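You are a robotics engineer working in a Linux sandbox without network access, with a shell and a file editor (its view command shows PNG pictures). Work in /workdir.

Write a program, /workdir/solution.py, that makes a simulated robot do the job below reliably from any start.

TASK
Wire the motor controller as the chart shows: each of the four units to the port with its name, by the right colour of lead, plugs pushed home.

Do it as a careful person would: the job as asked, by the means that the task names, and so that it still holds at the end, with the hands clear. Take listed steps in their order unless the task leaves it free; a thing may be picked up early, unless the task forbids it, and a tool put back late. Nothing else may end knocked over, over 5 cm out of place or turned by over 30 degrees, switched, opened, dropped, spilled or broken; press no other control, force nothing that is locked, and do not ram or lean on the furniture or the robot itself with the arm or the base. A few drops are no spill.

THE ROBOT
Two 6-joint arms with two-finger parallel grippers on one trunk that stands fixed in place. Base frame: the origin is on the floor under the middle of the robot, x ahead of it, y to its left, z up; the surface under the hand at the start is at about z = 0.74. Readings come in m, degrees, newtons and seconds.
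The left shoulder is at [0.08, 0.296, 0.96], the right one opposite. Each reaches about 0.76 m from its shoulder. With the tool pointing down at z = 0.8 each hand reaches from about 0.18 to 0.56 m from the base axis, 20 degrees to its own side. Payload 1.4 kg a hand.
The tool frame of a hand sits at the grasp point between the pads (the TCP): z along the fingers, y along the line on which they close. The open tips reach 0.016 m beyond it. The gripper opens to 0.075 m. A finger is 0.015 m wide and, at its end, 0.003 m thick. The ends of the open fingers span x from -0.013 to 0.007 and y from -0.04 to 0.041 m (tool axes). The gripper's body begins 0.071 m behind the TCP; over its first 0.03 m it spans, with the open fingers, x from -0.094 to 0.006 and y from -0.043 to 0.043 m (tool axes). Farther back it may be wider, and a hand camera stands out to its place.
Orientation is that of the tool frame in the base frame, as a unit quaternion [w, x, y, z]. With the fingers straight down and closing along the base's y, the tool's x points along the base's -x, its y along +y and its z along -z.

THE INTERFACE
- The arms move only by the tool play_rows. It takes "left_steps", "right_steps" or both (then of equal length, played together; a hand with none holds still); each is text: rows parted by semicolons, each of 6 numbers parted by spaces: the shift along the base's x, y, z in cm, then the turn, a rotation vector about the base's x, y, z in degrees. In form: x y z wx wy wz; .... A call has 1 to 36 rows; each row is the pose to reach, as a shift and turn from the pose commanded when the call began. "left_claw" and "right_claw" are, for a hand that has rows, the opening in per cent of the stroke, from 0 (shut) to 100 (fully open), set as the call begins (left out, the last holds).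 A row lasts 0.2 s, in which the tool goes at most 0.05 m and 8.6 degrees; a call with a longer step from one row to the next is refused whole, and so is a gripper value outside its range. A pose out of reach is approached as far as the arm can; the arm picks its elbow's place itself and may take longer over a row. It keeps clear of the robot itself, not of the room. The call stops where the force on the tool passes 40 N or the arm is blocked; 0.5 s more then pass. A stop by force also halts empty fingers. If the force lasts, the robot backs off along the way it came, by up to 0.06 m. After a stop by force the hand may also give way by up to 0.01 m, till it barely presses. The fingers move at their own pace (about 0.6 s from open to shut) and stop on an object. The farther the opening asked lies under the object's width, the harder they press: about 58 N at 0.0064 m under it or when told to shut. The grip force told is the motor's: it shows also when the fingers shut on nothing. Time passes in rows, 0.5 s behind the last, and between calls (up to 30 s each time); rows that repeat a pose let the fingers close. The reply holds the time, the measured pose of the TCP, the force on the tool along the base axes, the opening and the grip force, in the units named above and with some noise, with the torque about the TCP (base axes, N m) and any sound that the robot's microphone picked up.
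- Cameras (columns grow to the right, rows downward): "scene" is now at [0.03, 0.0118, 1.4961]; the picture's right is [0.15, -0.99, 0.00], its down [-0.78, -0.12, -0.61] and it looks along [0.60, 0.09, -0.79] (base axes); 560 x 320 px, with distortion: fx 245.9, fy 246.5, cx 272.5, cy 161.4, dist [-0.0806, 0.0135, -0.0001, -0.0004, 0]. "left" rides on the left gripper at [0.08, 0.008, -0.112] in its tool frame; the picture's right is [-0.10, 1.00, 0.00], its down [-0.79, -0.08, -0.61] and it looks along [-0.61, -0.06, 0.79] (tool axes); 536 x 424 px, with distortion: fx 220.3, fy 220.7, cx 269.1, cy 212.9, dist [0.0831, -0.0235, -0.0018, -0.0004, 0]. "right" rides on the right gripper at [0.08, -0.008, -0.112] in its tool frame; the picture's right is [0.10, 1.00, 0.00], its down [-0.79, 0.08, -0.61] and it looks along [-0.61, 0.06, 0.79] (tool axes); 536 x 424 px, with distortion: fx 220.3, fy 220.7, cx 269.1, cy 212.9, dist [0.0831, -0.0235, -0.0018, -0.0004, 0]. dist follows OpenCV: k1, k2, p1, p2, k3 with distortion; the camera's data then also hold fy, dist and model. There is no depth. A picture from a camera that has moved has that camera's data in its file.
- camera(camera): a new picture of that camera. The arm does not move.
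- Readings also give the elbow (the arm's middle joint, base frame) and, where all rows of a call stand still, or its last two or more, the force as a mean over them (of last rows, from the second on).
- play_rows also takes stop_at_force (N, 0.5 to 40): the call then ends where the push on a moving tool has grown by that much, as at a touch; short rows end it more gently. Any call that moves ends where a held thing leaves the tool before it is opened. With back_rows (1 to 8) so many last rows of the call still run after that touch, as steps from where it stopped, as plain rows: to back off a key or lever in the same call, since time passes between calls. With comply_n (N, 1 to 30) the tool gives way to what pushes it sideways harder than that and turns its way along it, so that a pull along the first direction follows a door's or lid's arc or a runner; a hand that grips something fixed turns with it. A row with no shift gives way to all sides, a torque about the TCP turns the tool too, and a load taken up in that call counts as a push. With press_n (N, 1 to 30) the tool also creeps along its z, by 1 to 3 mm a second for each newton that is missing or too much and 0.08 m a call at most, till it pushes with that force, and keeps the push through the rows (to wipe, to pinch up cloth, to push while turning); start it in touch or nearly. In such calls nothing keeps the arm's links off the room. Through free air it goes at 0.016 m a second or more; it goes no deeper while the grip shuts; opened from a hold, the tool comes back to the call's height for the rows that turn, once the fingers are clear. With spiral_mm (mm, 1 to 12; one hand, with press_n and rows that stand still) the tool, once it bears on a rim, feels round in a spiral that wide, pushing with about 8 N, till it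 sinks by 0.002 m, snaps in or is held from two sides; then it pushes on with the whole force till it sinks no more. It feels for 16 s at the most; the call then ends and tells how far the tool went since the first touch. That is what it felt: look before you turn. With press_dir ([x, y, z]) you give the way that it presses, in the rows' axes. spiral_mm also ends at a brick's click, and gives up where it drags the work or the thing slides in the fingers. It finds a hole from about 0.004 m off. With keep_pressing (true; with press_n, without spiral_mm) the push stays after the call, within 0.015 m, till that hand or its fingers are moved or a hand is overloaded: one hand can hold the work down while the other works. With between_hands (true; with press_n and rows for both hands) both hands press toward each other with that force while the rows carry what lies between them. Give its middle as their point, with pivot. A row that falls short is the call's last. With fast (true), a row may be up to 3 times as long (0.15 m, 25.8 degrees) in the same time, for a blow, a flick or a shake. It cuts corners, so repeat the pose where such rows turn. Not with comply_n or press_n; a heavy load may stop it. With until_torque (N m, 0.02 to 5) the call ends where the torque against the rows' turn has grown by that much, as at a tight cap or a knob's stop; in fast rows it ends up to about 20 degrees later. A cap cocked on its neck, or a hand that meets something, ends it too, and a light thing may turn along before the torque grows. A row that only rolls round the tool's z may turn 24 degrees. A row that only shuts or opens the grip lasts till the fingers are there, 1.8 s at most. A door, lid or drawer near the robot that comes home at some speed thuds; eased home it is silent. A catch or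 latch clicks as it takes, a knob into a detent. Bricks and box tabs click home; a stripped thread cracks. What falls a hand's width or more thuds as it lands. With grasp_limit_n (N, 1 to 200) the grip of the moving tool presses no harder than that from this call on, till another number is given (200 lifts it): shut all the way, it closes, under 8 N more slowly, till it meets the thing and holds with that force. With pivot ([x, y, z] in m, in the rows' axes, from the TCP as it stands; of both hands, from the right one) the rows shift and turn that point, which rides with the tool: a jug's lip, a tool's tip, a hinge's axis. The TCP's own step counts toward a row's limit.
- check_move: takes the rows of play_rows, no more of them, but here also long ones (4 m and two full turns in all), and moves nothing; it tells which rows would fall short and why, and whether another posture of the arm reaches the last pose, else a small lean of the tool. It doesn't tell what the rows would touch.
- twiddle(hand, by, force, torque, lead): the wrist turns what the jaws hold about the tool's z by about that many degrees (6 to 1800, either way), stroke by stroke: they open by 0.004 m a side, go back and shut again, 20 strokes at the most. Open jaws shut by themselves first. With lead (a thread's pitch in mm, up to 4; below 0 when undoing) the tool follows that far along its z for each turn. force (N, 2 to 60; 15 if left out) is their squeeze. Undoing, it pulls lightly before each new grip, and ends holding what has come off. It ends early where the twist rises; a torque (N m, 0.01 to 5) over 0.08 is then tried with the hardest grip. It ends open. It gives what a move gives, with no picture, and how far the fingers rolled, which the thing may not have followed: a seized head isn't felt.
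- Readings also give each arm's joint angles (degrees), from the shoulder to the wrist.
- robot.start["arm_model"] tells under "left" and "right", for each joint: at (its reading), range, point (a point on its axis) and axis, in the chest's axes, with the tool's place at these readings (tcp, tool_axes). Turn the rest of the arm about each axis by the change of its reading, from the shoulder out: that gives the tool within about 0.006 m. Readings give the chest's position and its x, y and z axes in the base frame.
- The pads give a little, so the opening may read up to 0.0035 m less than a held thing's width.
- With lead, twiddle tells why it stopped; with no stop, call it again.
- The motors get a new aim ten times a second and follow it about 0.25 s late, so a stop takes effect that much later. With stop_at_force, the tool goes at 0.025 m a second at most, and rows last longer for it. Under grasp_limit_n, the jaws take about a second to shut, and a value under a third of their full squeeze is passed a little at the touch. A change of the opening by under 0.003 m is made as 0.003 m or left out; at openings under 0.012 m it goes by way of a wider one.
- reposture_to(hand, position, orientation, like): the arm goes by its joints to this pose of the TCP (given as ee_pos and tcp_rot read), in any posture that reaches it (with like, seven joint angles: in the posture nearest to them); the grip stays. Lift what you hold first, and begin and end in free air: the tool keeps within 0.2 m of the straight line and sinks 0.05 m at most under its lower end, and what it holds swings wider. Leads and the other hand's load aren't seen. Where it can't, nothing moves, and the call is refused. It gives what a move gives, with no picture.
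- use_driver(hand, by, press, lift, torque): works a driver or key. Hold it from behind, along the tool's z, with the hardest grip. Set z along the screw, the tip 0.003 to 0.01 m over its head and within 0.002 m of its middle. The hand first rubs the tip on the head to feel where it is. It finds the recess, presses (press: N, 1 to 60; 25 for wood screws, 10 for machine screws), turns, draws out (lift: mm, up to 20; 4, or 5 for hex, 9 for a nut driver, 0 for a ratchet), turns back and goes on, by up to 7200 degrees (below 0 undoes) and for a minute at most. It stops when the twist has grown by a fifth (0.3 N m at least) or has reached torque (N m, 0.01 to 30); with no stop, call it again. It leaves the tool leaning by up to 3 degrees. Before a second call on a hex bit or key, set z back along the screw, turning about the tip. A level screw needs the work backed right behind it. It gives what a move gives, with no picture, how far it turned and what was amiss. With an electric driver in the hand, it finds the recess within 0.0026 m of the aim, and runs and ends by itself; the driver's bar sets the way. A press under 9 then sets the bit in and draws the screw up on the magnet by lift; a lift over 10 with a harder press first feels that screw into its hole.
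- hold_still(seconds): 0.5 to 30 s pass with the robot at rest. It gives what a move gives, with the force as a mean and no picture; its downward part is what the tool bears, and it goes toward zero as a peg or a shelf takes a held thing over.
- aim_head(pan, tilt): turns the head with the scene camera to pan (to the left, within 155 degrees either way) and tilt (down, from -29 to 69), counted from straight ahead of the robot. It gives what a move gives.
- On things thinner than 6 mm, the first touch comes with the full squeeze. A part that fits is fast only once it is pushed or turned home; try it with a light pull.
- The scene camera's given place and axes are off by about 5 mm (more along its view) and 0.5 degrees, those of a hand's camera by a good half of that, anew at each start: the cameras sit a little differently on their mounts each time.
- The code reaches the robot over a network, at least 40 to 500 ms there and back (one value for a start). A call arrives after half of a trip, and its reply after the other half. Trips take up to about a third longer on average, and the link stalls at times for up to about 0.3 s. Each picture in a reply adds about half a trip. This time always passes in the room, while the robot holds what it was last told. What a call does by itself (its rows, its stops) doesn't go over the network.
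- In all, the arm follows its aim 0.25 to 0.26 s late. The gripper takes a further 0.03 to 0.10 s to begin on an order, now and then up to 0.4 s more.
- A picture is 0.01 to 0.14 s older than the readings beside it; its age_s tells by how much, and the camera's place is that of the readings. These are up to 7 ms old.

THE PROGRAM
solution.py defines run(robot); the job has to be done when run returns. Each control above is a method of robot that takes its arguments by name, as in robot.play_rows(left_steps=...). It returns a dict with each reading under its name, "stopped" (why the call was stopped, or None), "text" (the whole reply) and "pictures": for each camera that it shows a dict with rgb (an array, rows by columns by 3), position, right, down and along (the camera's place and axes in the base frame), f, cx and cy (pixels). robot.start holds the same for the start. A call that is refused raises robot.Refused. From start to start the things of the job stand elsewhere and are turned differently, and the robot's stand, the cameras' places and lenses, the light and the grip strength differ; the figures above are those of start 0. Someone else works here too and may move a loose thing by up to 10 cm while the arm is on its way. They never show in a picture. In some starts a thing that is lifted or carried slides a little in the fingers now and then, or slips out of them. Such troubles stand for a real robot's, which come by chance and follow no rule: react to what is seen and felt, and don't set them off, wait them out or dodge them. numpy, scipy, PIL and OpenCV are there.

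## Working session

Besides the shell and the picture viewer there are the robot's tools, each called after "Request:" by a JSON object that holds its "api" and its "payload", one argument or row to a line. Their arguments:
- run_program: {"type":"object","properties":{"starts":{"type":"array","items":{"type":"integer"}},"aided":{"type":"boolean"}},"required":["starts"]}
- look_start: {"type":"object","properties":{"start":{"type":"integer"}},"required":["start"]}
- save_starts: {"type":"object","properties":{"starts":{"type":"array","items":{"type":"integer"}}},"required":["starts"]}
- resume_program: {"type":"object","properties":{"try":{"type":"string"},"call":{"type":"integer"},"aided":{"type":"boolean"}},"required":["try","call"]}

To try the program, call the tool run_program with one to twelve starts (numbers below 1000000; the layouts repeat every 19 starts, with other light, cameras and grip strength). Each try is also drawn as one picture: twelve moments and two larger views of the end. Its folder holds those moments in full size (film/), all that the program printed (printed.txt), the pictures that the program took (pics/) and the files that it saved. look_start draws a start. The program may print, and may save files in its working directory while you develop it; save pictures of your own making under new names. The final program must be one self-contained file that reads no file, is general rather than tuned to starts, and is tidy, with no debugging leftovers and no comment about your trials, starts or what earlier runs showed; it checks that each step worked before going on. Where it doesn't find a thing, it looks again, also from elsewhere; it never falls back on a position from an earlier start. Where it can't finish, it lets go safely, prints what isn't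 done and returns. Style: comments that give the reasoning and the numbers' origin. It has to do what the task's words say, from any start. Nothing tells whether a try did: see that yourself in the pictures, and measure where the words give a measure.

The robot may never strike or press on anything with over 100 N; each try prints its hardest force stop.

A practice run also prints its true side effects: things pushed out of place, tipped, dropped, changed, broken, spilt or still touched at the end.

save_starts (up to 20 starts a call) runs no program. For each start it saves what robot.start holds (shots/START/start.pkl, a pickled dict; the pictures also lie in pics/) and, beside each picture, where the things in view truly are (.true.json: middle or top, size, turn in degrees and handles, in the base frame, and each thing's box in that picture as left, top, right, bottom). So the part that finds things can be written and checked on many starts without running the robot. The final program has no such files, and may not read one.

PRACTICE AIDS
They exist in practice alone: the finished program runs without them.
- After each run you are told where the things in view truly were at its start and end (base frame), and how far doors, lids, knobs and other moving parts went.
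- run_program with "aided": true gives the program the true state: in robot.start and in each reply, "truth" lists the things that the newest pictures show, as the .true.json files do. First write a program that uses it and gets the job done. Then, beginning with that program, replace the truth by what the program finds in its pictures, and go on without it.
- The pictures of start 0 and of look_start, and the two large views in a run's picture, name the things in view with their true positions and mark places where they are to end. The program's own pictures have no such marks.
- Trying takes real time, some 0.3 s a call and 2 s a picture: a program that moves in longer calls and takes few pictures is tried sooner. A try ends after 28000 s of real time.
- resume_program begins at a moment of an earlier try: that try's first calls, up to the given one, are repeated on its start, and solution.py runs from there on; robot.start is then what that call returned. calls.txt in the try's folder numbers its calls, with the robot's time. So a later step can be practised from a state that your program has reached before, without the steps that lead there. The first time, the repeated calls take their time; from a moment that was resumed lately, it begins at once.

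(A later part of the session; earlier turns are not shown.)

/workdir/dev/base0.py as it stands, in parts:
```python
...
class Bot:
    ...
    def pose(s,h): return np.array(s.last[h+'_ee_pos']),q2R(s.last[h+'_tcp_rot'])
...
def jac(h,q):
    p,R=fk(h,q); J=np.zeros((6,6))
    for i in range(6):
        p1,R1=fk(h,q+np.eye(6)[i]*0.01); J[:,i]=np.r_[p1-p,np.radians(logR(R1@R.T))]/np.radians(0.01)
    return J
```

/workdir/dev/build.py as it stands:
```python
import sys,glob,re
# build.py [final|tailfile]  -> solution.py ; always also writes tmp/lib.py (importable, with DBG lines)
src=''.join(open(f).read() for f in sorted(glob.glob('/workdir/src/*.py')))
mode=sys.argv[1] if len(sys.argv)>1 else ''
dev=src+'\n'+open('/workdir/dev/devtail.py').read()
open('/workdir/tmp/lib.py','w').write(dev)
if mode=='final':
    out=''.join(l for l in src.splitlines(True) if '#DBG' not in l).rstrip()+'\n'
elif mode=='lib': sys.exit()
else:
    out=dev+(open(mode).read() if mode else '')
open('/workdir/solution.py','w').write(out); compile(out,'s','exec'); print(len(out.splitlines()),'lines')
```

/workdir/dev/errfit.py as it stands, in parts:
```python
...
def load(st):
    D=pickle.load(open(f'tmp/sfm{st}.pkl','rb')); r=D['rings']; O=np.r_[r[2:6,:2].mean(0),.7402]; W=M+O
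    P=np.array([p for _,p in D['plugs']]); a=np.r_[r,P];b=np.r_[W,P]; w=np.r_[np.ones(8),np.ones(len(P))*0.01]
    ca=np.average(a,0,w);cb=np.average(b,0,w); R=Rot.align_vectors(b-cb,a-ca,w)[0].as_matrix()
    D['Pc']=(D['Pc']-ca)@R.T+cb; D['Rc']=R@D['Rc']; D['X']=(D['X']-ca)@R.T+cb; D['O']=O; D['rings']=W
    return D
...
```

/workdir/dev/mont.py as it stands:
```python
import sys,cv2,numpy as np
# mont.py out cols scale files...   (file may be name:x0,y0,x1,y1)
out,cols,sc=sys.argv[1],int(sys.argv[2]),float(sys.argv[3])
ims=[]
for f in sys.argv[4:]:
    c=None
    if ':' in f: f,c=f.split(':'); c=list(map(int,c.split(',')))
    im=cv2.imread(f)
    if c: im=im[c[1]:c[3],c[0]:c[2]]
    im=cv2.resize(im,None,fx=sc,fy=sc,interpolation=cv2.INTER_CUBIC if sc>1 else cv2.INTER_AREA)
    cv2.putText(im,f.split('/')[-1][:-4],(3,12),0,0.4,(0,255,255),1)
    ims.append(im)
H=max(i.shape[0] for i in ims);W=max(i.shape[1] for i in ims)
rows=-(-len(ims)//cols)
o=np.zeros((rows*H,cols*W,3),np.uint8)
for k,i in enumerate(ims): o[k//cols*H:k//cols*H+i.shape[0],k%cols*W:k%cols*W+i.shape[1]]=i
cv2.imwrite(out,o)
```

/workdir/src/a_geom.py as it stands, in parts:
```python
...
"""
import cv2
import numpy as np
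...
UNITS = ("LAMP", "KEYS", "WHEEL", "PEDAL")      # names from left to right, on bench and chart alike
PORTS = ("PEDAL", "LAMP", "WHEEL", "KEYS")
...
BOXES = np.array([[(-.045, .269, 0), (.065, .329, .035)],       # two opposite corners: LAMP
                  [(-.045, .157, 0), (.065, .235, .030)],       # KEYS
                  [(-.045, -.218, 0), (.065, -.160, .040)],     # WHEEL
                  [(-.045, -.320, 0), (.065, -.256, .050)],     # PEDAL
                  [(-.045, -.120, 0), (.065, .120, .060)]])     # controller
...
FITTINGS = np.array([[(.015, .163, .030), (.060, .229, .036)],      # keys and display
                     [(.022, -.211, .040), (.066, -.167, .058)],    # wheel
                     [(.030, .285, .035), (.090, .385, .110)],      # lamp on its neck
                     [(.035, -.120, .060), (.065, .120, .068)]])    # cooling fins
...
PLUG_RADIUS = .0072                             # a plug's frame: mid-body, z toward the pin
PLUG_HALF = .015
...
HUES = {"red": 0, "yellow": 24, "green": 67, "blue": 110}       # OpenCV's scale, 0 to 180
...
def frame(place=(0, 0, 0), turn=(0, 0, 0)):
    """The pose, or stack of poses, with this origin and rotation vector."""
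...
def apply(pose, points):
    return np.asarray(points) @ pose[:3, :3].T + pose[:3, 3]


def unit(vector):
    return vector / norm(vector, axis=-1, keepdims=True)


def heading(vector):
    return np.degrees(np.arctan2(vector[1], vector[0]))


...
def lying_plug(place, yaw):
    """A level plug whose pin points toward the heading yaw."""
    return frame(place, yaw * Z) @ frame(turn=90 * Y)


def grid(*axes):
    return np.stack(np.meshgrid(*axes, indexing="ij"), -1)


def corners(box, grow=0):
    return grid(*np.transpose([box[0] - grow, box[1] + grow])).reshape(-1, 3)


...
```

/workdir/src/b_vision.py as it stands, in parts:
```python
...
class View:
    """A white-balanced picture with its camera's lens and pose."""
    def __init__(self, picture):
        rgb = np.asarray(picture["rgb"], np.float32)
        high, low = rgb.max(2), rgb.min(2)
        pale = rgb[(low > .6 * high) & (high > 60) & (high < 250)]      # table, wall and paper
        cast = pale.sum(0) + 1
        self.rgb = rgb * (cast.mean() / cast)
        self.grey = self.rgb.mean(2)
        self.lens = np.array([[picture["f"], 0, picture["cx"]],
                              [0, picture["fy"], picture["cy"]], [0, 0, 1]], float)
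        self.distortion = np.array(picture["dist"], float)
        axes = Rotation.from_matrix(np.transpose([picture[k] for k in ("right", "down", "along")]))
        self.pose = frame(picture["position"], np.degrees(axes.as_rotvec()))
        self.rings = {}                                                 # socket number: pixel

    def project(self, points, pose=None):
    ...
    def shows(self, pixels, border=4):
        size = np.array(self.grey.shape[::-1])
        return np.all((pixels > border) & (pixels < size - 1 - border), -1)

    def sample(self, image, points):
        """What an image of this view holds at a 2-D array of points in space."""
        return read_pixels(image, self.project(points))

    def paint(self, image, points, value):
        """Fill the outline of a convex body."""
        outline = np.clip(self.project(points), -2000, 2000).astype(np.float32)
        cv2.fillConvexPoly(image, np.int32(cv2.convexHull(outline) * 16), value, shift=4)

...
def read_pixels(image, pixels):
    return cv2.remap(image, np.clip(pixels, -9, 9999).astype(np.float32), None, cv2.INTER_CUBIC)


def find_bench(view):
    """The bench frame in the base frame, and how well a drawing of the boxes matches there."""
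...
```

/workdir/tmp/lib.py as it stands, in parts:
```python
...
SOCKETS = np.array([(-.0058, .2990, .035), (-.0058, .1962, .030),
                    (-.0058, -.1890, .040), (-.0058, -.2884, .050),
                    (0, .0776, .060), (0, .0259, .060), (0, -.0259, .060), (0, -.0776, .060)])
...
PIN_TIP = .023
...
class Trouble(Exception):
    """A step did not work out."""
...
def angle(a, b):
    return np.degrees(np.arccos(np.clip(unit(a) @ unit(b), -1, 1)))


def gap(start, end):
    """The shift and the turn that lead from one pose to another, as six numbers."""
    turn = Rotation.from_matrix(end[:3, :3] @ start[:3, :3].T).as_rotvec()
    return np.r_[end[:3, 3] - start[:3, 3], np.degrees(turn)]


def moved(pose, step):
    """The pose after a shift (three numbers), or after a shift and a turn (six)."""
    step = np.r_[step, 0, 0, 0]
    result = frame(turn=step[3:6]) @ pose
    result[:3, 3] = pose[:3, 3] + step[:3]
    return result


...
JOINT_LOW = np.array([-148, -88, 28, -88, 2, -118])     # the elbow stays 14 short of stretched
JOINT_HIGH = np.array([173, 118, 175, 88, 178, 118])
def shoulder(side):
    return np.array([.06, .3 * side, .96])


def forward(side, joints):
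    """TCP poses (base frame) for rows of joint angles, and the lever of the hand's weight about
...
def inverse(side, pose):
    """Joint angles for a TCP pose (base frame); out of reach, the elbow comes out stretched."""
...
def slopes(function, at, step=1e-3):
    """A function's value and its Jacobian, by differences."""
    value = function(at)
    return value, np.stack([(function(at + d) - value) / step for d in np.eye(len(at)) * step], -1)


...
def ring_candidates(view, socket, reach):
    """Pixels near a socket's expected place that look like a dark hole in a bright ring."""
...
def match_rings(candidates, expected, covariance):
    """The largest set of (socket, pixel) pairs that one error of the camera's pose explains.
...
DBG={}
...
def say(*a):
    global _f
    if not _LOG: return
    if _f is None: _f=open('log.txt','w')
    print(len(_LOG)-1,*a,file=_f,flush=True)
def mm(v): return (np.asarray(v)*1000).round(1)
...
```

View /workdir/tmp/a.png

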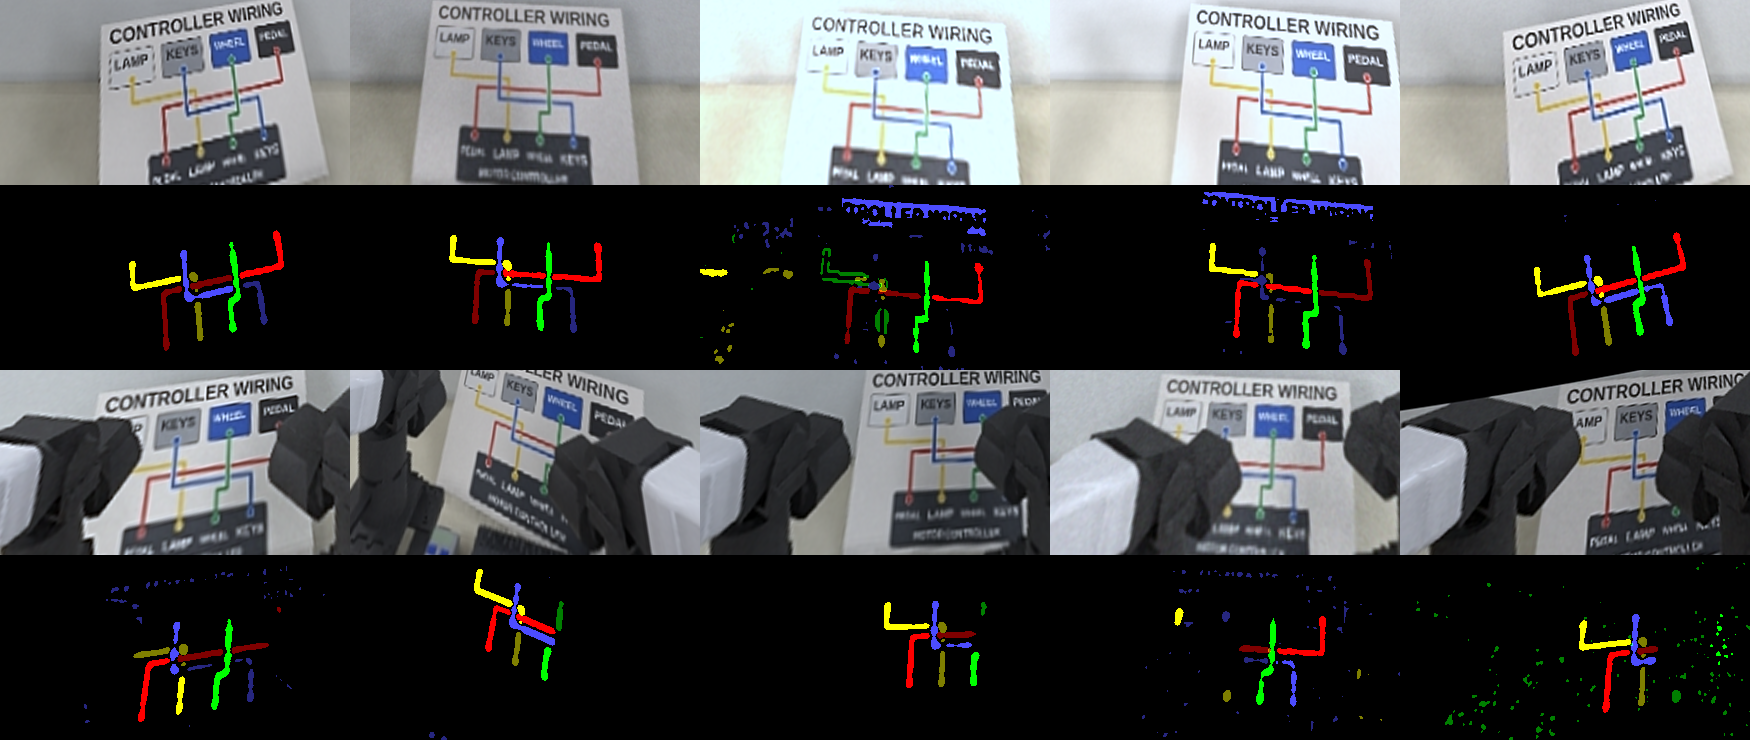

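```bash
cd /workdir && cat > dev/sub.py <<'E'
"""sub.py FILE  <<< new source of one or more top-level defs / methods: replaces those with the same name (keeps indentation level)."""
import sys,re
def blocks(text,ind):
    L=text.splitlines(True); out=[]
    for i,l in enumerate(L):
        m=re.match(' '*ind+r'(def|class) (\w+)',l)
        if m:
            j=i+1
            while j<len(L) and (not L[j].strip() or L[j].startswith(' '*(ind+1))): j+=1
            while not L[j-1].strip(): j-=1
            out.append((m.group(2),i,j))
    return L,out
f=sys.argv[1]; new=sys.stdin.read(); ind=len(new)-len(new.lstrip(' '))
NL,NB=blocks(new,ind); prev=sys.argv[2] if len(sys.argv)>2 else None
for name,i,j in NB:
    L,B=blocks(open(f).read(),ind); hit=[b for b in B if b[0]==name]
    if len(hit)>1: print('AMBIGUOUS',name); continue
    if hit: L[hit[0][1]:hit[0][2]]=NL[i:j]
    else:
        e=[b for b in B if b[0]==prev][0][2] if prev else B[-1][2]
        L[e:e]=['\n']*(1 if ind else 2)+NL[i:j]; print('added',name)
    open(f,'w').write(''.join(L)); prev=name
E
python - <<'E'
s=open('src/b_vision.py').read()
s=s.replace("self.rgb = rgb * (cast.mean() / cast)","self.rgb = np.minimum(rgb / cast, 255 / cast.max()) * cast.mean()   # glare stays white")
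open('src/b_vision.py','w').write(s)
E
python dev/sub.py src/b_vision.py <<'E'
def read_chart(view):
    """For each colour the two sockets that its line on the chart joins, or None if unclear.

    The lines leave the four units, and enter the four ports, as upright stubs at even spacing.
    Each way to give the four names a colour is scored by how well both rows of stubs fit it.
    """
    cell = .004                                         # on an upright plane behind the boxes
    plane = grid(.22, np.arange(.4, -.4, -cell), np.arange(0, .25, cell))[0].swapaxes(0, 1)
    stubs = {}
    for colour in HUES:
        chroma = view.sample(view.chroma(colour), plane)
        thin = cv2.morphologyEx(chroma, cv2.MORPH_TOPHAT, np.ones((1, 7)))
        upright = cv2.erode(cv2.dilate(thin, np.ones((1, 4))), np.ones((5, 1)))
        stubs[colour] = np.minimum(upright / max(.6 * upright.max(), 15), 1)

    def row_fit(colours, pitches):
        return max(sum(np.roll(stubs[colour], (round(k * pitch * slope), -round(k * pitch)), (0, 1))
                       for k, colour in enumerate(colours)).max()
                   for pitch in pitches / cell for slope in np.arange(-.32, .33, .08))

    # On that plane the units are about 98 mm apart and the ports 66 mm.
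    spread = np.linspace(.85, 1.15, 7)
    scores = sorted((row_fit(order, .098 * spread)
                     + row_fit([order[UNITS.index(name)] for name in PORTS], .066 * spread), order)
                    for order in permutations(HUES))
    (second, _), (best, order) = scores[-2:]
    DBG['chart'] = (round(best, 1), round(second, 1), order); say('chart', DBG['chart']) #DBG
    if best < 5 or best < second + 1:                   # of 8 stubs
        return None
    return {colour: (k, len(UNITS) + PORTS.index(UNITS[k])) for k, colour in enumerate(order)}
E
sed -i 's/^import cv2$/from itertools import permutations, product\n\nimport cv2/' src/a_geom.py
python dev/sub.py src/b_vision.py match_rings <<'E'
def outline_points(view, plug):
    """Points of the body (plug's frame) that lie on its outline, and the outline's normals."""
    eye = apply(inv(plug), view.pose[:3, 3])
    facing = np.arctan2(eye[1], eye[0])
    grazing = np.arccos(min(PLUG_RADIUS / norm(eye[:2]), 1))
    spots = [(facing + way * grazing, z, 0, 1e-4)       # the two sides
             for way in (-1, 1) for z in np.linspace(-.012, .012, 13)]
    for end in (-1, 1):                                 # of an end in view the far rim, else the near
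        middle = facing + np.pi * (end * eye[2] > PLUG_HALF)
        spots += [(middle + turn, end * PLUG_HALF, .01, 0) for turn in np.linspace(-.8, .8, 7)]
    turn, z, d_turn, d_z = np.transpose(spots)
    points, onward = (np.c_[PLUG_RADIUS * np.cos(t), PLUG_RADIUS * np.sin(t), h]
                      for t, h in ((turn, z), (turn + d_turn, z + d_z)))
    pixels = view.project(apply(plug, points))
    normals = unit(view.project(apply(plug, onward)) - pixels)[:, ::-1] * (1, -1)
    outward = np.sum(normals * (pixels - view.project(plug[:3, 3])), 1, keepdims=True)
    return points, normals * np.sign(outward)


def fit_plug(views, colour, guess, doubt, hidden=None):
    """Fit the body's outline to the colour's edges in some views.

    doubt is the guess's uncertainty in its own axes: three shifts (mm) and two turns. hidden tells
    which points a view cannot see. Returns the pose and, for each view, the share of the outline
    that was found.
    """
    def posed(x):
        return guess @ frame(x[:3] / 1000, (x[3], x[4], 0))

    def misses(x):
        return [np.sum((view.project(apply(posed(x), points)) - edges) * normals, 1)
                for view, points, normals, edges, _ in found]

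    images = [cv2.GaussianBlur(view.chroma(colour), (0, 0), .7) for view in views]
    x = np.zeros(5)
    for reach in (8, 6, 4, 3, 2):                       # pixels to either side of the outline
        steps = np.arange(-reach, reach + .01, .1)
        found = []
        for view, image in zip(views, images):
            points, normals = outline_points(view, posed(x))
            places = apply(posed(x), points)
            across = view.project(places)[:, None] + normals[:, None] * steps[:, None]
            inner, outer = (read_pixels(image, across + way * normals[:, None]) for way in (-1, 1))
            drop = inner - outer
            edges = across[np.arange(len(drop)), drop.argmax(1)]
            shown = view.shows(edges) & (~hidden(view, places) if hidden else True)
            keep = shown & (drop.max(1) > max(5, .3 * np.median(drop.max(1))))
            found.append((view, points[keep], normals[keep], edges[keep], max(shown.sum(), 10)))
        # Neighbouring edge points share their errors, so each counts as good to 0.6 pixels only.
        x = least_squares(lambda x: np.concatenate([m / .6 for m in misses(x)] + [x / doubt]), x,
                          loss="cauchy", f_scale=reach / 2, max_nfev=15).x
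    DBG['fit'] = found, misses(x) #DBG
    return posed(x), [np.sum(np.abs(m) < 1) / f[-1] for m, f in zip(misses(x), found)]


def open_table(view, image, level=0):
    """The image without what the boxes hide of a surface at that height."""
    image = image.copy()
    for box in (*BOXES, *FITTINGS[:2]):
        if box[1, 2] > level:
            view.paint(image, np.maximum(corners(box, .003), (-9, -9, level)), 0)
    return image


def find_plugs(view, colour):
    """Poses of the plugs of this colour that lie on the table or on a box, the clearest first."""
    cell, area = .001, np.array([(-.32, -.62, 0), (.11, .62, 0)])
    purity, found = view.purity(colour), []
    disc = cv2.getStructuringElement(cv2.MORPH_ELLIPSE, (9, 9))     # fits a plug but no cable
    # On the blue box a blue plug does not show.
    for low, high in (area, *(np.delete(BOXES, 2, 0) if colour == "blue" else BOXES)):
        plane = grid(np.arange(low[0], high[0], cell), np.arange(low[1], high[1], cell),
                     high[2] + PLUG_RADIUS)[:, :, 0]
        top = cv2.blur(view.sample(open_table(view, purity, high[2]), plane), (3, 3))
        thick = cv2.morphologyEx(top, cv2.MORPH_OPEN, disc, borderValue=0)
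        count, labels = cv2.connectedComponents(np.uint8(thick > .3))
        for label in range(1, count):
            blob = (labels == label) & (thick > .6 * thick[labels == label].max())
            if not 150 < blob.sum() < 1100:                         # a plug covers 430 square mm
                continue
            middle = plane[blob].mean(0)
            axis = np.linalg.svd(plane[blob] - middle, full_matrices=False)[2][0]
            # The cable leaves by a black cone, the darker of the two ends.
            beyond = np.outer((.018, .020, .022, .024), axis)
            ahead, behind = view.sample(view.grey, middle + np.stack([beyond, -beyond])).mean(1)
            plug = lying_plug(middle, heading(axis if ahead > behind else -axis))
            found.append((thick[blob].mean() * min(blob.sum(), 400), plug))
    return [plug for _, plug in sorted(found, key=lambda item: -item[0])]
E
python dev/build.py lib; cat > dev/t_scene.py <<'E'
import sys,glob,pickle,time,json; sys.path.insert(0,'tmp')
from lib import *
def pic(f):
    p=json.load(open(f[:-3]+'json')); p['rgb']=cv2.imread(f)[...,::-1]; return p
if __name__=='__main__':
  for f in sys.argv[1:]:
    v=View(pic(f)); t=time.time(); B,s=find_bench(v); v.pose=inv(B)@v.pose; w=read_chart(v)
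    print(f[:22],B[:2,3],'%.1f %.2f'%(heading(B[:,0]),s),DBG['chart'],'%.1f s'%(time.time()-t))
    print('   ',[(c[0],*(B@p)[:3,3].round(3).tolist(),round(heading(p[:3,2]))) for c in HUES for p in find_plugs(v,c)],'%.1f s'%(time.time()-t))
E
python dev/t_scene.py runs/008*/pics/003_scene.png
```

```text
added outline_points
added fit_plug
added open_table
added find_plugs
runs/008_start0/pics/0 [0.5365 0.0553] -0.5 0.76 (np.float32(8.0), np.float32(5.4), ('yellow', 'blue', 'green', 'red')) 0.5 s
    [('r', 0.302, 0.242, 0.747, 110), ('r', 0.382, -0.281, 0.747, -84), ('y', 0.4, -0.128, 0.747, -88), ('y', 0.412, 0.403, 0.747, 84), ('g', 0.44, 0.236, 0.747, 92), ('g', 0.486, -0.292, 0.747, -69), ('b', 0.33, 0.328, 0.747, 94), ('b', 0.358, -0.192, 0.747, -62)] 0.9 s
runs/008_start2/pics/0 [ 0.5307 -0.0327] 1.0 0.77 (np.float32(8.0), np.float32(5.2), ('yellow', 'blue', 'green', 'red')) 0.4 s
    [('r', 0.291, 0.117, 0.747, 93), ('r', 0.333, -0.412, 0.747, -82), ('y', 0.391, 0.168, 0.747, 87), ('y', 0.418, -0.361, 0.747, -84), ('g', 0.439, -0.252, 0.747, -86), ('g', 0.409, 0.277, 0.747, 92), ('b', 0.341, 0.248, 0.747, 89), ('b', 0.361, -0.282, 0.747, -87)] 0.7 s
runs/008_start26/pics/ [0.5361 0.0073] -0.5 0.80 (np.float32(7.3), np.float32(5.1), ('yellow', 'blue', 'green', 'red')) 0.4 s
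    [('r', 0.285, -0.23, 0.747, -87), ('r', 0.295, 0.297, 0.747, 86), ('y', 0.373, -0.33, 0.747, -90), ('y', 0.45, 0.186, 0.747, 68), ('g', 0.426, -0.276, 0.747, -87), ('g', 0.427, 0.253, 0.747, 88), ('b', 0.402, 0.351, 0.747, 95), ('b', 0.269, -0.121, 0.747, -142)] 0.8 s
runs/008_start3/pics/0 [0.5269 0.0136] 0.5 0.77 (np.float32(8.0), np.float32(5.2), ('yellow', 'blue', 'green', 'red')) 0.4 s
    [('r', 0.292, -0.21, 0.747, -91), ('r', 0.306, 0.327, 0.747, 86), ('y', 0.355, -0.322, 0.747, -89), ('y', 0.459, 0.196, 0.747, 60), ('g', 0.422, -0.164, 0.747, -86), ('g', 0.398, 0.374, 0.747, 89), ('b', 0.419, -0.308, 0.747, -83), ('b', 0.349, 0.22, 0.747, 89)] 0.8 s
runs/008_start8/pics/0 [ 0.542 -0.003] 0.0 0.78 (np.float32(8.0), np.float32(5.3), ('yellow', 'blue', 'green', 'red')) 0.5 s
    [('r', 0.289, 0.187, 0.747, 93), ('r', 0.34, -0.342, 0.747, -82), ('y', 0.407, -0.283, 0.747, -86), ('y', 0.405, 0.246, 0.747, 86), ('g', 0.439, -0.188, 0.747, -87), ('g', 0.429, 0.341, 0.747, 87), ('b', 0.37, -0.163, 0.747, -83), ('b', 0.325, 0.365, 0.747, 90)] 0.8 s
```

```bash
cd /workdir && cat > src/c_arm.py <<'E'
# ------------------------------------------------------------------------------------------ arms
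# How an arm differs from its readings: the mean and spread of each error, as fitted to camera
# tours over the sockets. They only start the calibration, which finds each arm's own values.
ERROR_MEAN, ERROR_SPREAD = np.transpose([
    (0, 1), (0, .6), (0, .5), (0, 5), (.5, 1.5), (0, 3),        # the joints' zeros
    (1.2, 1), (.5, 1), (2.7, 1.5), (2, 1.5),                    # sag of joints 2 to 5, per m of lever
    (.22, .1), (.22, .1),                                       # play of joints 4 and 5
    (0, 15), (0, 10), (-10, 6), (0, .4), (-1.5, .5), (0, .5),   # the arm's foot: mm and degrees
    (0, 2), (0, 2), (0, 3), (0, .3), (0, .3), (0, .3)])         # the camera's mount, likewise
JITTER = np.array([.0005] * 3 + [.12] * 3)      # what that model leaves unexplained in one picture
STIFFNESS = np.array([400, 400, 300, 11, 11, 11])       # N m per radian, from deflection under load
STROKE = .075


class Arm:
    """One arm, steered in the bench frame through a model of its errors that each look refines."""

    def __init__(self, robot, name):
        self.robot, self.name, self.side = robot, name, 1 if name == "left" else -1
        self.reading = robot.start
        self.mount = inv(self.read_pose()) @ View(robot.start["pictures"][name]).pose
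        self.base = np.eye(4)                   # the base in the bench frame, once that is found
        self.errors = np.zeros(len(ERROR_MEAN))         # in spreads from the mean
        self.doubt = np.eye(len(ERROR_MEAN))            # their covariance
        self.sightings = []
        self.opening = STROKE
        self.heard = ""

    def read(self, key):
        return self.reading[self.name + "_" + key]

    def read_pose(self):
        turn = Rotation.from_quat(np.roll(self.read("tcp_rot"), -1)).as_rotvec()
        return frame(self.read("ee_pos"), np.degrees(turn))

    def parts(self, errors):
        zeros, sag, play, foot, mount = np.split(ERROR_MEAN + ERROR_SPREAD * errors, (6, 10, 12, 18))
        pivot = shoulder(self.side)
        return (zeros, np.r_[0, sag, 0], np.r_[0, 0, 0, play, 0],
                self.base @ frame(pivot + foot[:3] / 1000, foot[3:]) @ frame(-pivot),
                self.mount @ frame(mount[:3] / 1000, mount[3:]))

    def model(self, joints, errors):
        """The true poses of the hand and of its camera for rows of joint readings."""
        zeros, sag, play, foot, mount = self.parts(errors)
        levers = forward(self.side, joints + zeros)[1]
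        joints = joints + zeros + sag * levers + play * np.tanh(levers / .012)
        hands = foot @ forward(self.side, joints)[0]
        return hands, hands @ mount

    @property
    def pose(self):
        return self.model(inverse(self.side, self.read_pose())[None], self.errors)[0][0]

    def joints_for(self, poses):
        """Joint readings for some poses; the small sag and play are left to settle()."""
        zeros, _, _, foot, _ = self.parts(self.errors)
        return np.array([inverse(self.side, pose) for pose in inv(foot) @ np.array(poses)]) - zeros

    def reaches(self, *poses, spare=3):
        joints = self.joints_for(poses)
        return np.all((joints > JOINT_LOW + spare) & (joints < JOINT_HIGH - spare))

    def bearing(self, place):
        return heading(place - apply(self.base, shoulder(self.side)))

    def look(self):
        """A picture with its true pose; the rings in it also improve the calibration."""
        view = View(self.robot.camera(camera=self.name)["pictures"][self.name])
        joints = inverse(self.side, view.pose @ inv(self.mount))

        def camera(x):
            hands, cameras = self.model(joints[None], x[6:])
            return moved(hands[0], x[:6] * JITTER) @ inv(hands[0]) @ cameras[0]

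        def ring_pixels(x):
            return view.project(SOCKETS, camera(x)).ravel()

        state = np.r_[np.zeros(6), self.errors]
        view.pose = camera(state)
        before = view.pose #DBG
        expected, jacobian = slopes(ring_pixels, state)
        by_jitter, by_errors = jacobian[:, :6], jacobian[:, 6:]
        noise = .25 ** 2 * np.eye(len(expected)) + by_jitter @ by_jitter.T
        candidates = [(k, pixel) for k, socket in enumerate(SOCKETS)
                      if angle(view.pose[:3, 3] - socket, Z) < 78       # flatter, the hole is a line
                      and norm(view.pose[:3, 3] - socket) < .4          # farther, it is a dot
                      for pixel in ring_candidates(view, socket, .04 if self.sightings else .1)]
        view.rings = match_rings(candidates, expected,
                                 2 * noise + by_errors @ self.doubt @ by_errors.T)
        if len(view.rings) < (3 if len(self.sightings) < 3 else 1):     # at first, one may be chance
            view.rings = {}
        if view.rings:
            rows = [2 * socket + k for socket in view.rings for k in (0, 1)]
            pixels, whiten = np.zeros(len(expected)), np.zeros_like(noise)
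            pixels[rows] = np.concatenate(list(view.rings.values()))
            whiten[np.ix_(rows, rows)] = inv(np.linalg.cholesky(noise[np.ix_(rows, rows)]))
            self.sightings.append((joints, pixels, whiten))
            self.calibrate(view)
            miss = whiten @ (pixels - ring_pixels(np.r_[np.zeros(6), self.errors]))
            view.pose = camera(np.r_[(whiten @ by_jitter).T @ miss, self.errors])
        spy_view(self, view, before) #DBG
        return view

    def calibrate(self, view):
        """Fit the errors to all rings seen so far; the view only lends its lens."""
        joints, pixels, whiten = map(np.array, zip(*self.sightings))

        def misses(errors):
            miss = view.project(SOCKETS, self.model(joints, errors)[1]).reshape(pixels.shape) - pixels
            return np.r_[np.einsum("nij,nj->ni", whiten, miss).ravel(), errors]

        fit = least_squares(misses, self.errors, loss="soft_l1", f_scale=3, max_nfev=12, ftol=1e-4)
        self.errors, self.doubt = fit.x, inv(fit.jac.T @ fit.jac)

    def play(self, joints, opening=None):
        """Run through rows of joint angles, the first of which stands for the present command."""
        self.opening = self.opening if opening is None else opening
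        poses = forward(self.side, np.asarray(joints))[0]
        for first in range(0, len(poses) - 1, 36):
            rows = [gap(poses[first], pose) * (100, 100, 100, 1, 1, 1)
                    for pose in poses[first + 1:first + 37]]
            steps = "; ".join(" ".join(f"{value:.3f}" for value in row) for row in rows)
            self.reading = self.robot.play_rows(**{self.name + "_steps": steps,
                                                   self.name + "_claw": 100 * self.opening / STROKE})
            self.heard += str(self.reading.get("heard") or "")
            if self.reading["stopped"]:
                raise Trouble(f"the {self.name} arm stopped: {self.reading['stopped']}")

    def route(self, start, end, step=.035):
        """Poses one row apart: in a straight line, or by the joints where that leaves the reach."""
        whole = gap(start, end)
        count = int(max(norm(whole[:3]) / step, norm(whole[3:]) / 7)) + 1
        poses = [moved(start, share * whole) for share in np.linspace(0, 1, count + 1)]
        if self.reaches(*poses, spare=0):
            return poses
        zeros, _, _, foot, _ = self.parts(self.errors)
        first, last = self.joints_for([start, end]) + zeros
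        count = int(np.abs(last - first) @ (3, 3, 2, 1.2, 1.2, 1.2) / 9) + 1    # inner joints count most
        return list(foot @ forward(self.side, np.linspace(first, last, count + 1))[0])

    def go(self, goal, step=.035, opening=None):
        if not self.reaches(goal, spare=0):
            raise Trouble(f"out of the {self.name} arm's reach")
        self.play(self.joints_for(self.route(self.pose, goal, step) + [goal]), opening)

    def settle(self, goal, within, step=.01):
        """Go, and correct by the readings what the joints' friction leaves."""
        for _ in range(5):
            self.go(goal, step)
            if norm(gap(self.pose, goal)[:3]) < within:
                return

    def grip(self, opening):
        """Set the fingers, wait for them (0.6 s and up to 0.5 s of delay) and tell their width."""
        self.play(self.joints_for([self.pose] * 5), opening)
        return self.read("grip_width")

    def pressing(self, pose, force):
        """The joint command that holds this pose against an upward force.

        The wrist is forty times softer than the elbow, so a command straight down would only tip
        the hand. Here each joint is led by just as much as the force will push it back.
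        """
        joints = self.joints_for([pose])[0]
        rise = slopes(lambda q: forward(self.side, q[None])[0][0, 2, 3], joints)[1]
        return joints - np.degrees(np.degrees(rise) * force / STIFFNESS)


E
cat >> dev/devtail.py <<'E'
def spy_view(arm,v,before):
    g=gap(before,v.pose); v.call=len(_LOG)-1
    _VIEWS.append((v.call,arm.name,v.pose,v.rings,arm.errors,arm.base,arm.mount))
    if DBG.get('v',1) and (norm(g[:3])>.0015 or not v.rings): say('   look',arm.name[0],sorted(v.rings),mm(g[:3]),g[3:].round(2))
E
python dev/build.py lib; cat > dev/t_cal.py <<'E'
import sys,pickle,time; sys.path[:0]=['tmp','dev']
import errfit
from lib import *
class Fake:
    def camera(s,camera): return s.r
for st in (0,2,3,8,26):
    L=pickle.load(open(f'runs/008_start{st}/log.pkl','rb')); D=errfit.load(st); f=Fake(); f.start=L[0][2]
    B,_=find_bench(View(L[3][2]['pictures']['scene']))
    P=[(k['camera'],r) for n,k,r in L if n=='camera' and k['camera']!='scene']
    for h in ('left','right'):
        a=Arm(f,h); a.base=inv(B); E=[];n=[]; t=time.time(); V=[]
        for (c,r),pc,Rc in zip(P,D['Pc'],D['Rc']):
            if c!=h: continue
            f.r=r; v=a.look(); T=np.eye(4); T[:3,:3]=Rc; T[:3,3]=pc-D['O']; n.append(len(v.rings)); V.append(v)
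            E.append(gap(v.pose@inv(a.mount),T@inv(a.mount)))
        E=np.array(E); t=time.time()-t; zs=[];z1=[]
        for c in HUES:
            seen=[(v,p) for v in V[8:16] for p in find_plugs(v,c) if p[1,3]*a.side>0 and p[2,3]<.01]
            if len(seen)>2:
                p,sh=fit_plug([v for v,_ in seen],c,seen[0][1],np.array([5,5,5,10,3])); zs.append(p[2,3]-.0072)
                z1+=[fit_plug([v],c,p,np.array([50,50,50,10,1]))[0][2,3]-p[2,3] for v,_ in seen]
        print(st,h[0],''.join(map(str,n)),'pick',mm(np.median(E[8:16,:3],0)),np.median(E[8:16,3:],0).round(1),'ins',mm(np.median(E[17:,:3],0)),'z',mm(zs),'1view',mm([np.median(z1),np.std(z1)]),'%.0fs'%t)
E
python dev/t_cal.py
```

```text
0 l 6565345633646435645534445 pick [-0.9  0.5 -1. ] [-0.1 -0.6 -0. ] ins [-1.7  0.3 -0.3] z [-2.9  0.1 -0.6 -4. ] 1view [-18.3  27.7] 4s
0 r 3554422224134642552232242 pick [-1.   0.2 -0.8] [-0.1 -0.5 -0.1] ins [-1.6 -0.1 -0.3] z [-1.   1.7 -3. ] 1view [-23.   33.4] 3s
2 l 3403423641536325514404442 pick [-0.  -0.1 -0.2] [-0.  -0.1 -0. ] ins [-1.   0.1 -0.2] z [-0.4 -0.9 -1.8 -2.1] 1view [-19.   38.1] 3s
2 r 5566024235235552554453454 pick [-0.9  0.4 -0.7] [-0.1 -0.4 -0. ] ins [-1.   0.2 -0.1] z [ 0.6 -4.8  0.1 -0.8] 1view [-9.3 28.2] 4s
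3 l 5604035632536335524224555 pick [-1.9 -0.1 -1.5] [ 0.  -0.9  0.1] ins [-2.4  0.3  0.5] z [-2.4  3.8 -3.3 -2.3] 1view [-24.  93.] 4s
3 r 4465453246245662442454343 pick [-1.3  0.  -0.8] [-0.1 -0.6 -0.1] ins [-1.8 -0.1 -0.2] z [-0.6 -2.7 -1.6 -2.4] 1view [-17.3  23.4] 3s
8 l 5554334632536336544424545 pick [-1.3 -0.  -1.7] [-0.  -0.8  0. ] ins [-0.9 -0.1  0. ] z [-1.7 -0.7 -2.5  1.3] 1view [-19.1  24.4] 4s
8 r 4565043235145652442453353 pick [-0.2  0.2  0.5] [-0.1  0.  -0. ] ins [-1.1  0.1 -0.1] z [ 0.2 -0.8 -2.8] 1view [-20.1  15.5] 3s
26 l 5554334642635326544424445 pick [-0.2  0.1 -1. ] [-0.1 -0.3 -0.1] ins [-0.5 -0.2 -0.3] z [-2.8 -0.1 -1.1 -2.6] 1view [-16.7  23.9] 3s
26 r 4565423235134652442332352 pick [-0.7  1.  -0.4] [-0.3 -0.3 -0.1] ins [-1.2  0.3 -0.2] z [-2.7 -4.   0.2 -8.6] 1view [-16.1  24.9] 4s
```

```bash
cd /workdir && cat > dev/vis.py <<'E'
import sys,pickle,json,glob; sys.path[:0]=['/workdir/tmp']
from lib import *
def pic(f):
    p=json.load(open(f[:-3]+'json')); p['rgb']=cv2.imread(f)[...,::-1]; return p
def crop(v,plug,edges=(),half=28,S=280,img=None):
    c=v.project(plug[:3,3])[0]; k=S/2/half; M=np.array([[k,0,S/2-k*c[0]],[0,k,S/2-k*c[1]]])
    im=cv2.warpAffine(v.rgb if img is None else np.dstack([img]*3),M,(S,S),flags=cv2.INTER_CUBIC).clip(0,255).astype(np.uint8)[...,::-1].copy()
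    for u in v.project(np.r_[apply(plug,outline_points(v,plug)[0]),[apply(plug,PIN_TIP*Z)]]): cv2.circle(im,tuple(np.int32(M@np.r_[u,1])),1,(255,255,255),-1)
    for u in edges: cv2.circle(im,tuple(np.int32(M@np.r_[u,1])),1,(255,0,255),-1)
    for u in v.project(SOCKETS).clip(-999,999): cv2.drawMarker(im,tuple(np.int32(M@np.r_[u,1])),(255,255,0),0,8)
    return im
def sheet(ims,n=6,f='/workdir/tmp/a.png'):
    ims=list(ims); ims+=[ims[0]*0]*(-len(ims)%n); cv2.imwrite(f,np.vstack([np.hstack(ims[i:i+n]) for i in range(0,len(ims),n)]))
def views(run):
    out={}
    for call,name,pose,rings,errors,base,mount in pickle.load(open(run+'/views.pkl','rb')):
        out[call]=lambda call=call,name=name,pose=pose,rings=rings,errors=errors,base=base,mount=mount:_v(run,call,name,pose,rings,errors,base,mount)
    return out
def _v(run,call,name,pose,rings,errors,base,mount):
    v=View(pic('%s/pics/%03d_%s.png'%(run,call,name))); v.pose=pose; v.rings=rings; v.name=name; v.call=call
    a=Arm.__new__(Arm); a.name=name; a.side=1 if name=='left' else -1; a.errors=errors; a.base=base; a.mount=mount; v.arm=a
    return v
E
cat > dev/t_fit.py <<'E'
from vis import *
class Fake:
    def camera(s,camera): return s.r
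ims=[]
for st in (0,26):
    L=pickle.load(open(f'runs/008_start{st}/log.pkl','rb')); f=Fake(); f.start=L[0][2]
    B,_=find_bench(View(L[3][2]['pictures']['scene'])); a=Arm(f,'left'); a.base=inv(B); V=[]
    for n,k,r in L:
        if n=='camera' and k['camera']=='left': f.r=r; V.append(a.look())
    for c in HUES:
        seen=sorted([(v,p) for v in V[8:16] for p in find_plugs(v,c) if p[1,3]*a.side>0],key=lambda s:norm(s[0].pose[:3,3]-s[1][:3,3]))
        for v,p in seen[:3]:
            q,sh=fit_plug([v],c,p,np.array([1,5,5,10,1])); ims.append(crop(v,q,DBG['fit'][0][0][3],S=240)); print(np.round(sh,1),end=' ')
sheet(ims)
E
python dev/t_fit.py
```

```text
[0.8] [0.8] [1.] [1.] [0.8] [0.8] [1.] [1.] [1.] [1.] [0.9] [1.] [1.] [1.] [1.] [0.9] [1.] [0.7] [1.] [1.] [0.7] [1.] [0.8] [1.] 
```

View /workdir/tmp/a.png

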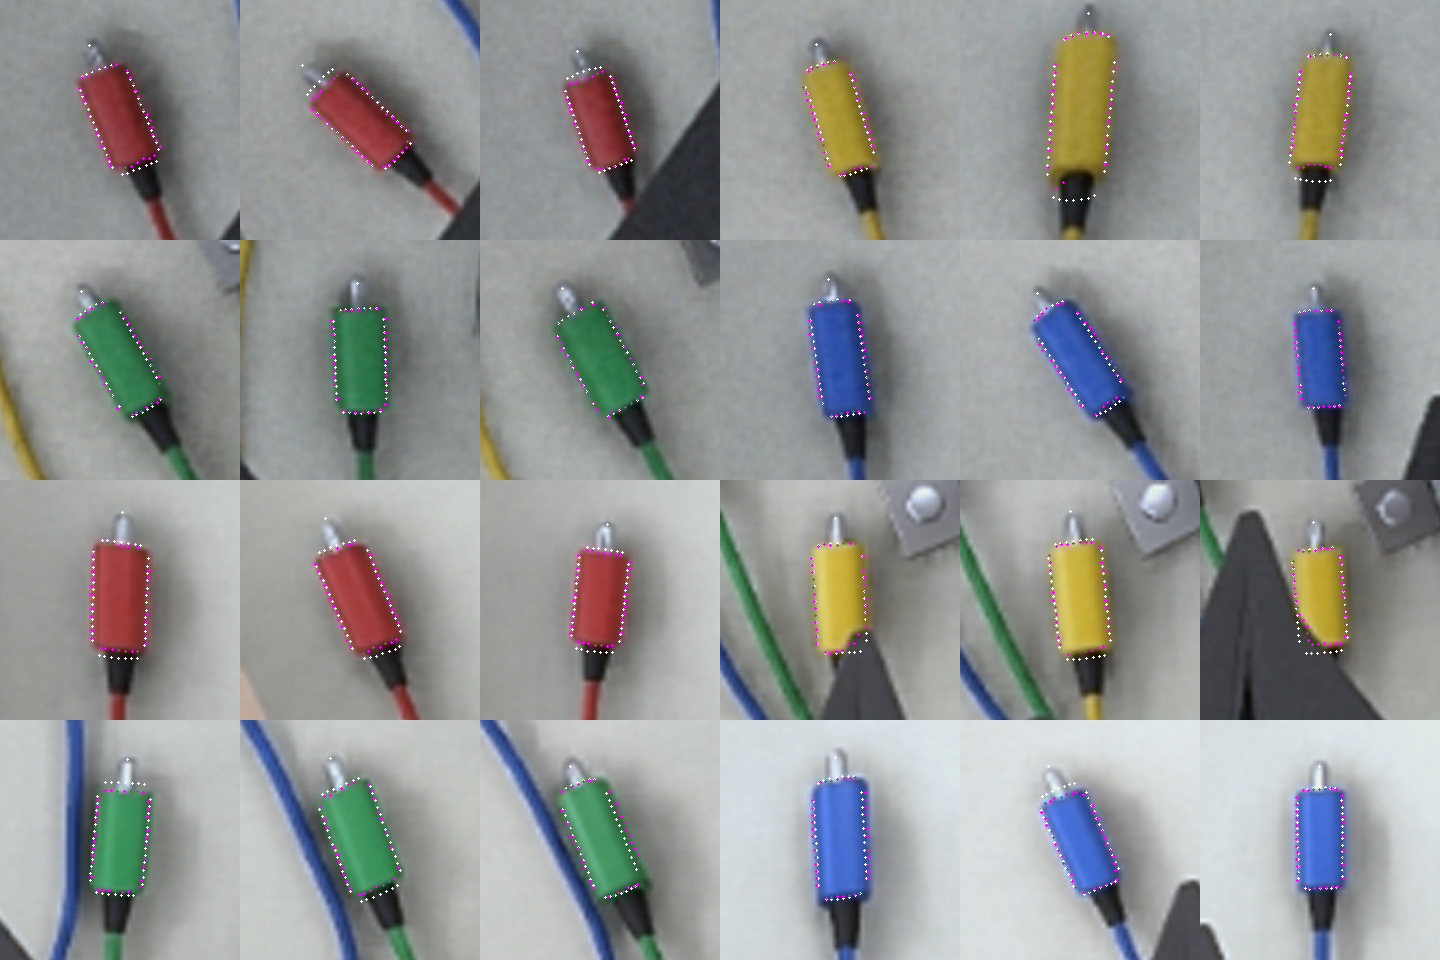

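```bash
cd /workdir && cat > dev/t_edge.py <<'E'
from vis import *
import lib,os
class Fake:
    def camera(s,camera): return s.r
sys.path.insert(0,'dev'); import errfit
S=[]
for st in (0,2,3,8,26):
    L=pickle.load(open(f'runs/008_start{st}/log.pkl','rb')); D=errfit.load(st)
    P=[(k['camera'],r) for n,k,r in L if n=='camera' and k['camera']!='scene']
    for h,side in (('left',1),('right',-1)):
        V=[]
        for (c,r),pc,Rc in [x for x in zip(P,D['Pc'],D['Rc']) if x[0][0]==h][8:16]:
            v=View(r['pictures'][h]); v.pose[:3,:3]=Rc; v.pose[:3,3]=pc-D['O']; V.append(v)
        for c in HUES:
            seen=[(v,p) for v in V for p in find_plugs(v,c) if p[1,3]*side>0 and p[2,3]<.01 and 30<v.project(p[:3,3])[0,1]<165]
            if len(seen)>2: S.append((c,[v for v,_ in seen],seen[0][1]))
print(len(S))
for mode in ('chroma','sqrt','purity','rgb'):
    out=[]
    for c,V,p in S:
        lib.PLUG_RADIUS=.007; lib.PLUG_HALF=.014
        p=fit_plug(V,c,p,np.array([5,5,5,10,3]))[0]; F=[]
        for v in V:
            ch=v.chroma(c); im=ch/(v.rgb.max(2)+15)**{'chroma':0,'sqrt':.5,'purity':1,'rgb':.5}[mode]; im=cv2.GaussianBlur(im,(0,0),.7)
            pts,n=outline_points(v,p); ac=v.project(apply(p,pts))[:,None]+n[:,None]*np.arange(-2.5,2.5,.05)[:,None]
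            d=read_pixels(im,ac-n[:,None])-read_pixels(im,ac+n[:,None])
            if mode=='rgb':
                g=cv2.GaussianBlur(v.rgb,(0,0),.7); d=norm(read_pixels(g,ac-n[:,None])-read_pixels(g,ac+n[:,None]),axis=2)*(d>.5*d.max(1,keepdims=True))
            F.append((v,pts,n,ac[np.arange(len(d)),d.argmax(1)]))
        def res(x): return np.concatenate([np.sum((v.project(apply(p@frame(x[:3]/1000,(x[3],x[4],0)),pts*(x[5]/7,x[5]/7,x[6]/14)))-e)*n,1) for v,pts,n,e in F])
        r=least_squares(res,np.r_[np.zeros(5),7,14],loss='cauchy',f_scale=.5); q=p@frame(r.x[:3]/1000,(r.x[3],r.x[4],0))
        out.append((r.x[5],r.x[6],q[2,3]*1000,90-angle(q[:3,2],Z),np.median(abs(r.fun))*1.5))
    o=np.array(out); m=np.median(o,0); print(mode,'r,half,z,tilt,res',m.round(2),(1.5*np.median(abs(o-m),0)).round(2))
E
python dev/t_edge.py
```

```text
23
chroma r,half,z,tilt,res [ 6.96 12.74  7.56  0.12  0.28] [ 0.25  0.91  1.26 19.1   0.06]
sqrt r,half,z,tilt,res [ 7.11 13.24  7.69  3.15  0.27] [ 0.2   0.76  1.09 21.67  0.06]
purity r,half,z,tilt,res [ 7.25 13.47  7.55  2.64  0.28] [ 0.24  0.65  1.05 24.08  0.08]
rgb r,half,z,tilt,res [ 7.25 12.52  7.39  4.87  0.29] [ 0.26  0.94  1.28 19.36  0.08]
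```

```bash
cd /workdir && cat > tmp/t.py <<'E'
import sys; sys.path.insert(0,'dev')
from vis import *
ims=[]
for f,c,(u,v_) in (('runs/005_start0/pics/021_right.png','red',(277,185)),('runs/005_start0/pics/027_right.png','red',(277,185)),('runs/008_start0/pics/027_left.png','yellow',(311,118))):
    v=View(pic(f)); s=np.s_[v_-30:v_+30,u-18:u+18]; ch=np.ptp(v.rgb,axis=2)[s]
    for im in (v.rgb[s][...,::-1],np.dstack([ch/ch.max()*255]*3)): ims.append(cv2.resize(im.astype(np.uint8),None,fx=6,fy=6,interpolation=0))
    print(v.rgb[v_-8,u-14:u+15].T.astype(int))
sheet(ims)
E
python tmp/t.py
```

```text
[[164 165 127  87  90 106 114 121 125 131 135 136 137 138 143 144 143 147 151 155 149 141 128 136 177 169 165 160 162]
 [169 162 108  49  33  36  38  40  41  44  46  49  51  52  56  58  61  68  72  73  63  54  48  85 159 169 169 165 166]
 [171 167 111  48  33  37  40  41  40  46  49  51  54  55  60  64  65  71  79  82  68  55  49  85 162 173 172 168 171]]
[[160 164 135 106 103 108 107 107 101  97  97  93  94  93  92  88  88  91  91  91  87  78  75 110 157 154 153 153 151]
 [156 150 102  51  34  35  33  34  31  29  32  30  32  29  29  27  28  28  28  31  29  24  34  86 147 151 152 151 149]
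 [156 151 103  50  34  32  31  32  30  27  29  27  28  26  27  25  26  27  27  29  27  25  34  85 148 152 154 152 150]]
[[163 160 156 153 147 145 146 141 141 150 162 172 170 167 166 166 166 158 151 137 121 111 116 121 122 124 136 142 146]
 [168 164 157 157 154 151 148 141 136 135 144 152 150 148 146 146 148 141 131 117 104 103 117 124 124 125 139 144 149]
 [167 164 160 159 153 152 147 134 111  79  65  65  60  57  55  58  58  50  45  44  55  80 110 120 119 123 140 146 152]]
```

View /workdir/tmp/a.png

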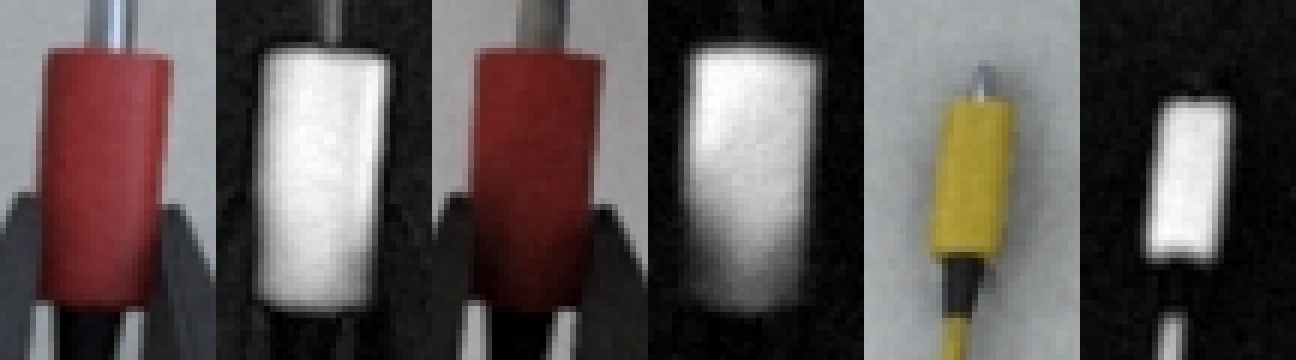

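```bash
cd /workdir && sed -n '1,/^print(len(S))/p' dev/t_edge.py > dev/t_e2.py && cat >> dev/t_e2.py <<'E'
lib.PLUG_RADIUS=.007; lib.PLUG_HALF=.014
for c,V,p in S[:9]:
    p=fit_plug(V,c,p,np.array([5,5,5,10,.1]))[0]; o=[]
    for v in V:
        q=fit_plug([v],c,p,np.array([.1,5,5,20,.1]))[0]; e=apply(inv(p),v.pose[:3,3]); m=DBG['fit'][1][0]
        o.append((np.degrees(np.arctan2(e[1],-e[0])),heading(q[:3,2])-heading(p[:3,2]),np.median(m[:24])*norm(e)/.22))
    print(c,' '.join('(%.0f %.1f %.2f)'%t for t in sorted(o)))
E
python dev/t_e2.py; python dev/mont.py tmp/a.png 3 3.5 runs/005_start0/pics/041_right.png:95,20,255,120 runs/005_start0/pics/028_left.png:0,20,120,135 runs/005_start0/pics/045_right.png:140,60,260,150
```

```text
23
yellow (-11 0.8 -0.07) (-9 0.0 -0.03) (-9 0.3 -0.04) (4 -0.4 -0.12) (5 -0.1 0.00)
green (-5 -0.1 0.19) (1 0.5 0.13) (11 -0.2 0.26)
blue (-23 -0.6 -0.83) (-21 0.7 -0.44) (-21 0.1 -0.41) (-17 0.5 -0.31) (-10 -0.3 0.23) (-8 -0.0 -0.06)
red (5 0.0 -0.03) (8 0.1 -0.18) (11 0.3 -0.32)
green (-11 0.4 0.01) (-7 -0.4 0.14) (-5 0.1 0.16) (-5 0.0 0.30)
green (-5 0.6 0.01) (-3 -0.2 0.17) (2 -0.7 0.10) (13 -0.5 -0.02)
red (16 0.3 -0.23) (17 0.4 -0.39) (20 0.3 -0.59) (20 -0.3 -0.64) (24 -0.5 -0.64) (26 -0.1 -0.95)
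yellow (-2 0.3 0.03) (-1 0.1 -0.03) (1 -0.1 0.08) (3 0.1 0.01) (4 0.2 0.03) (6 -0.3 -0.10) (7 0.0 -0.13)
green (-4 0.1 0.01) (-1 0.2 0.24) (2 0.0 0.01)
```

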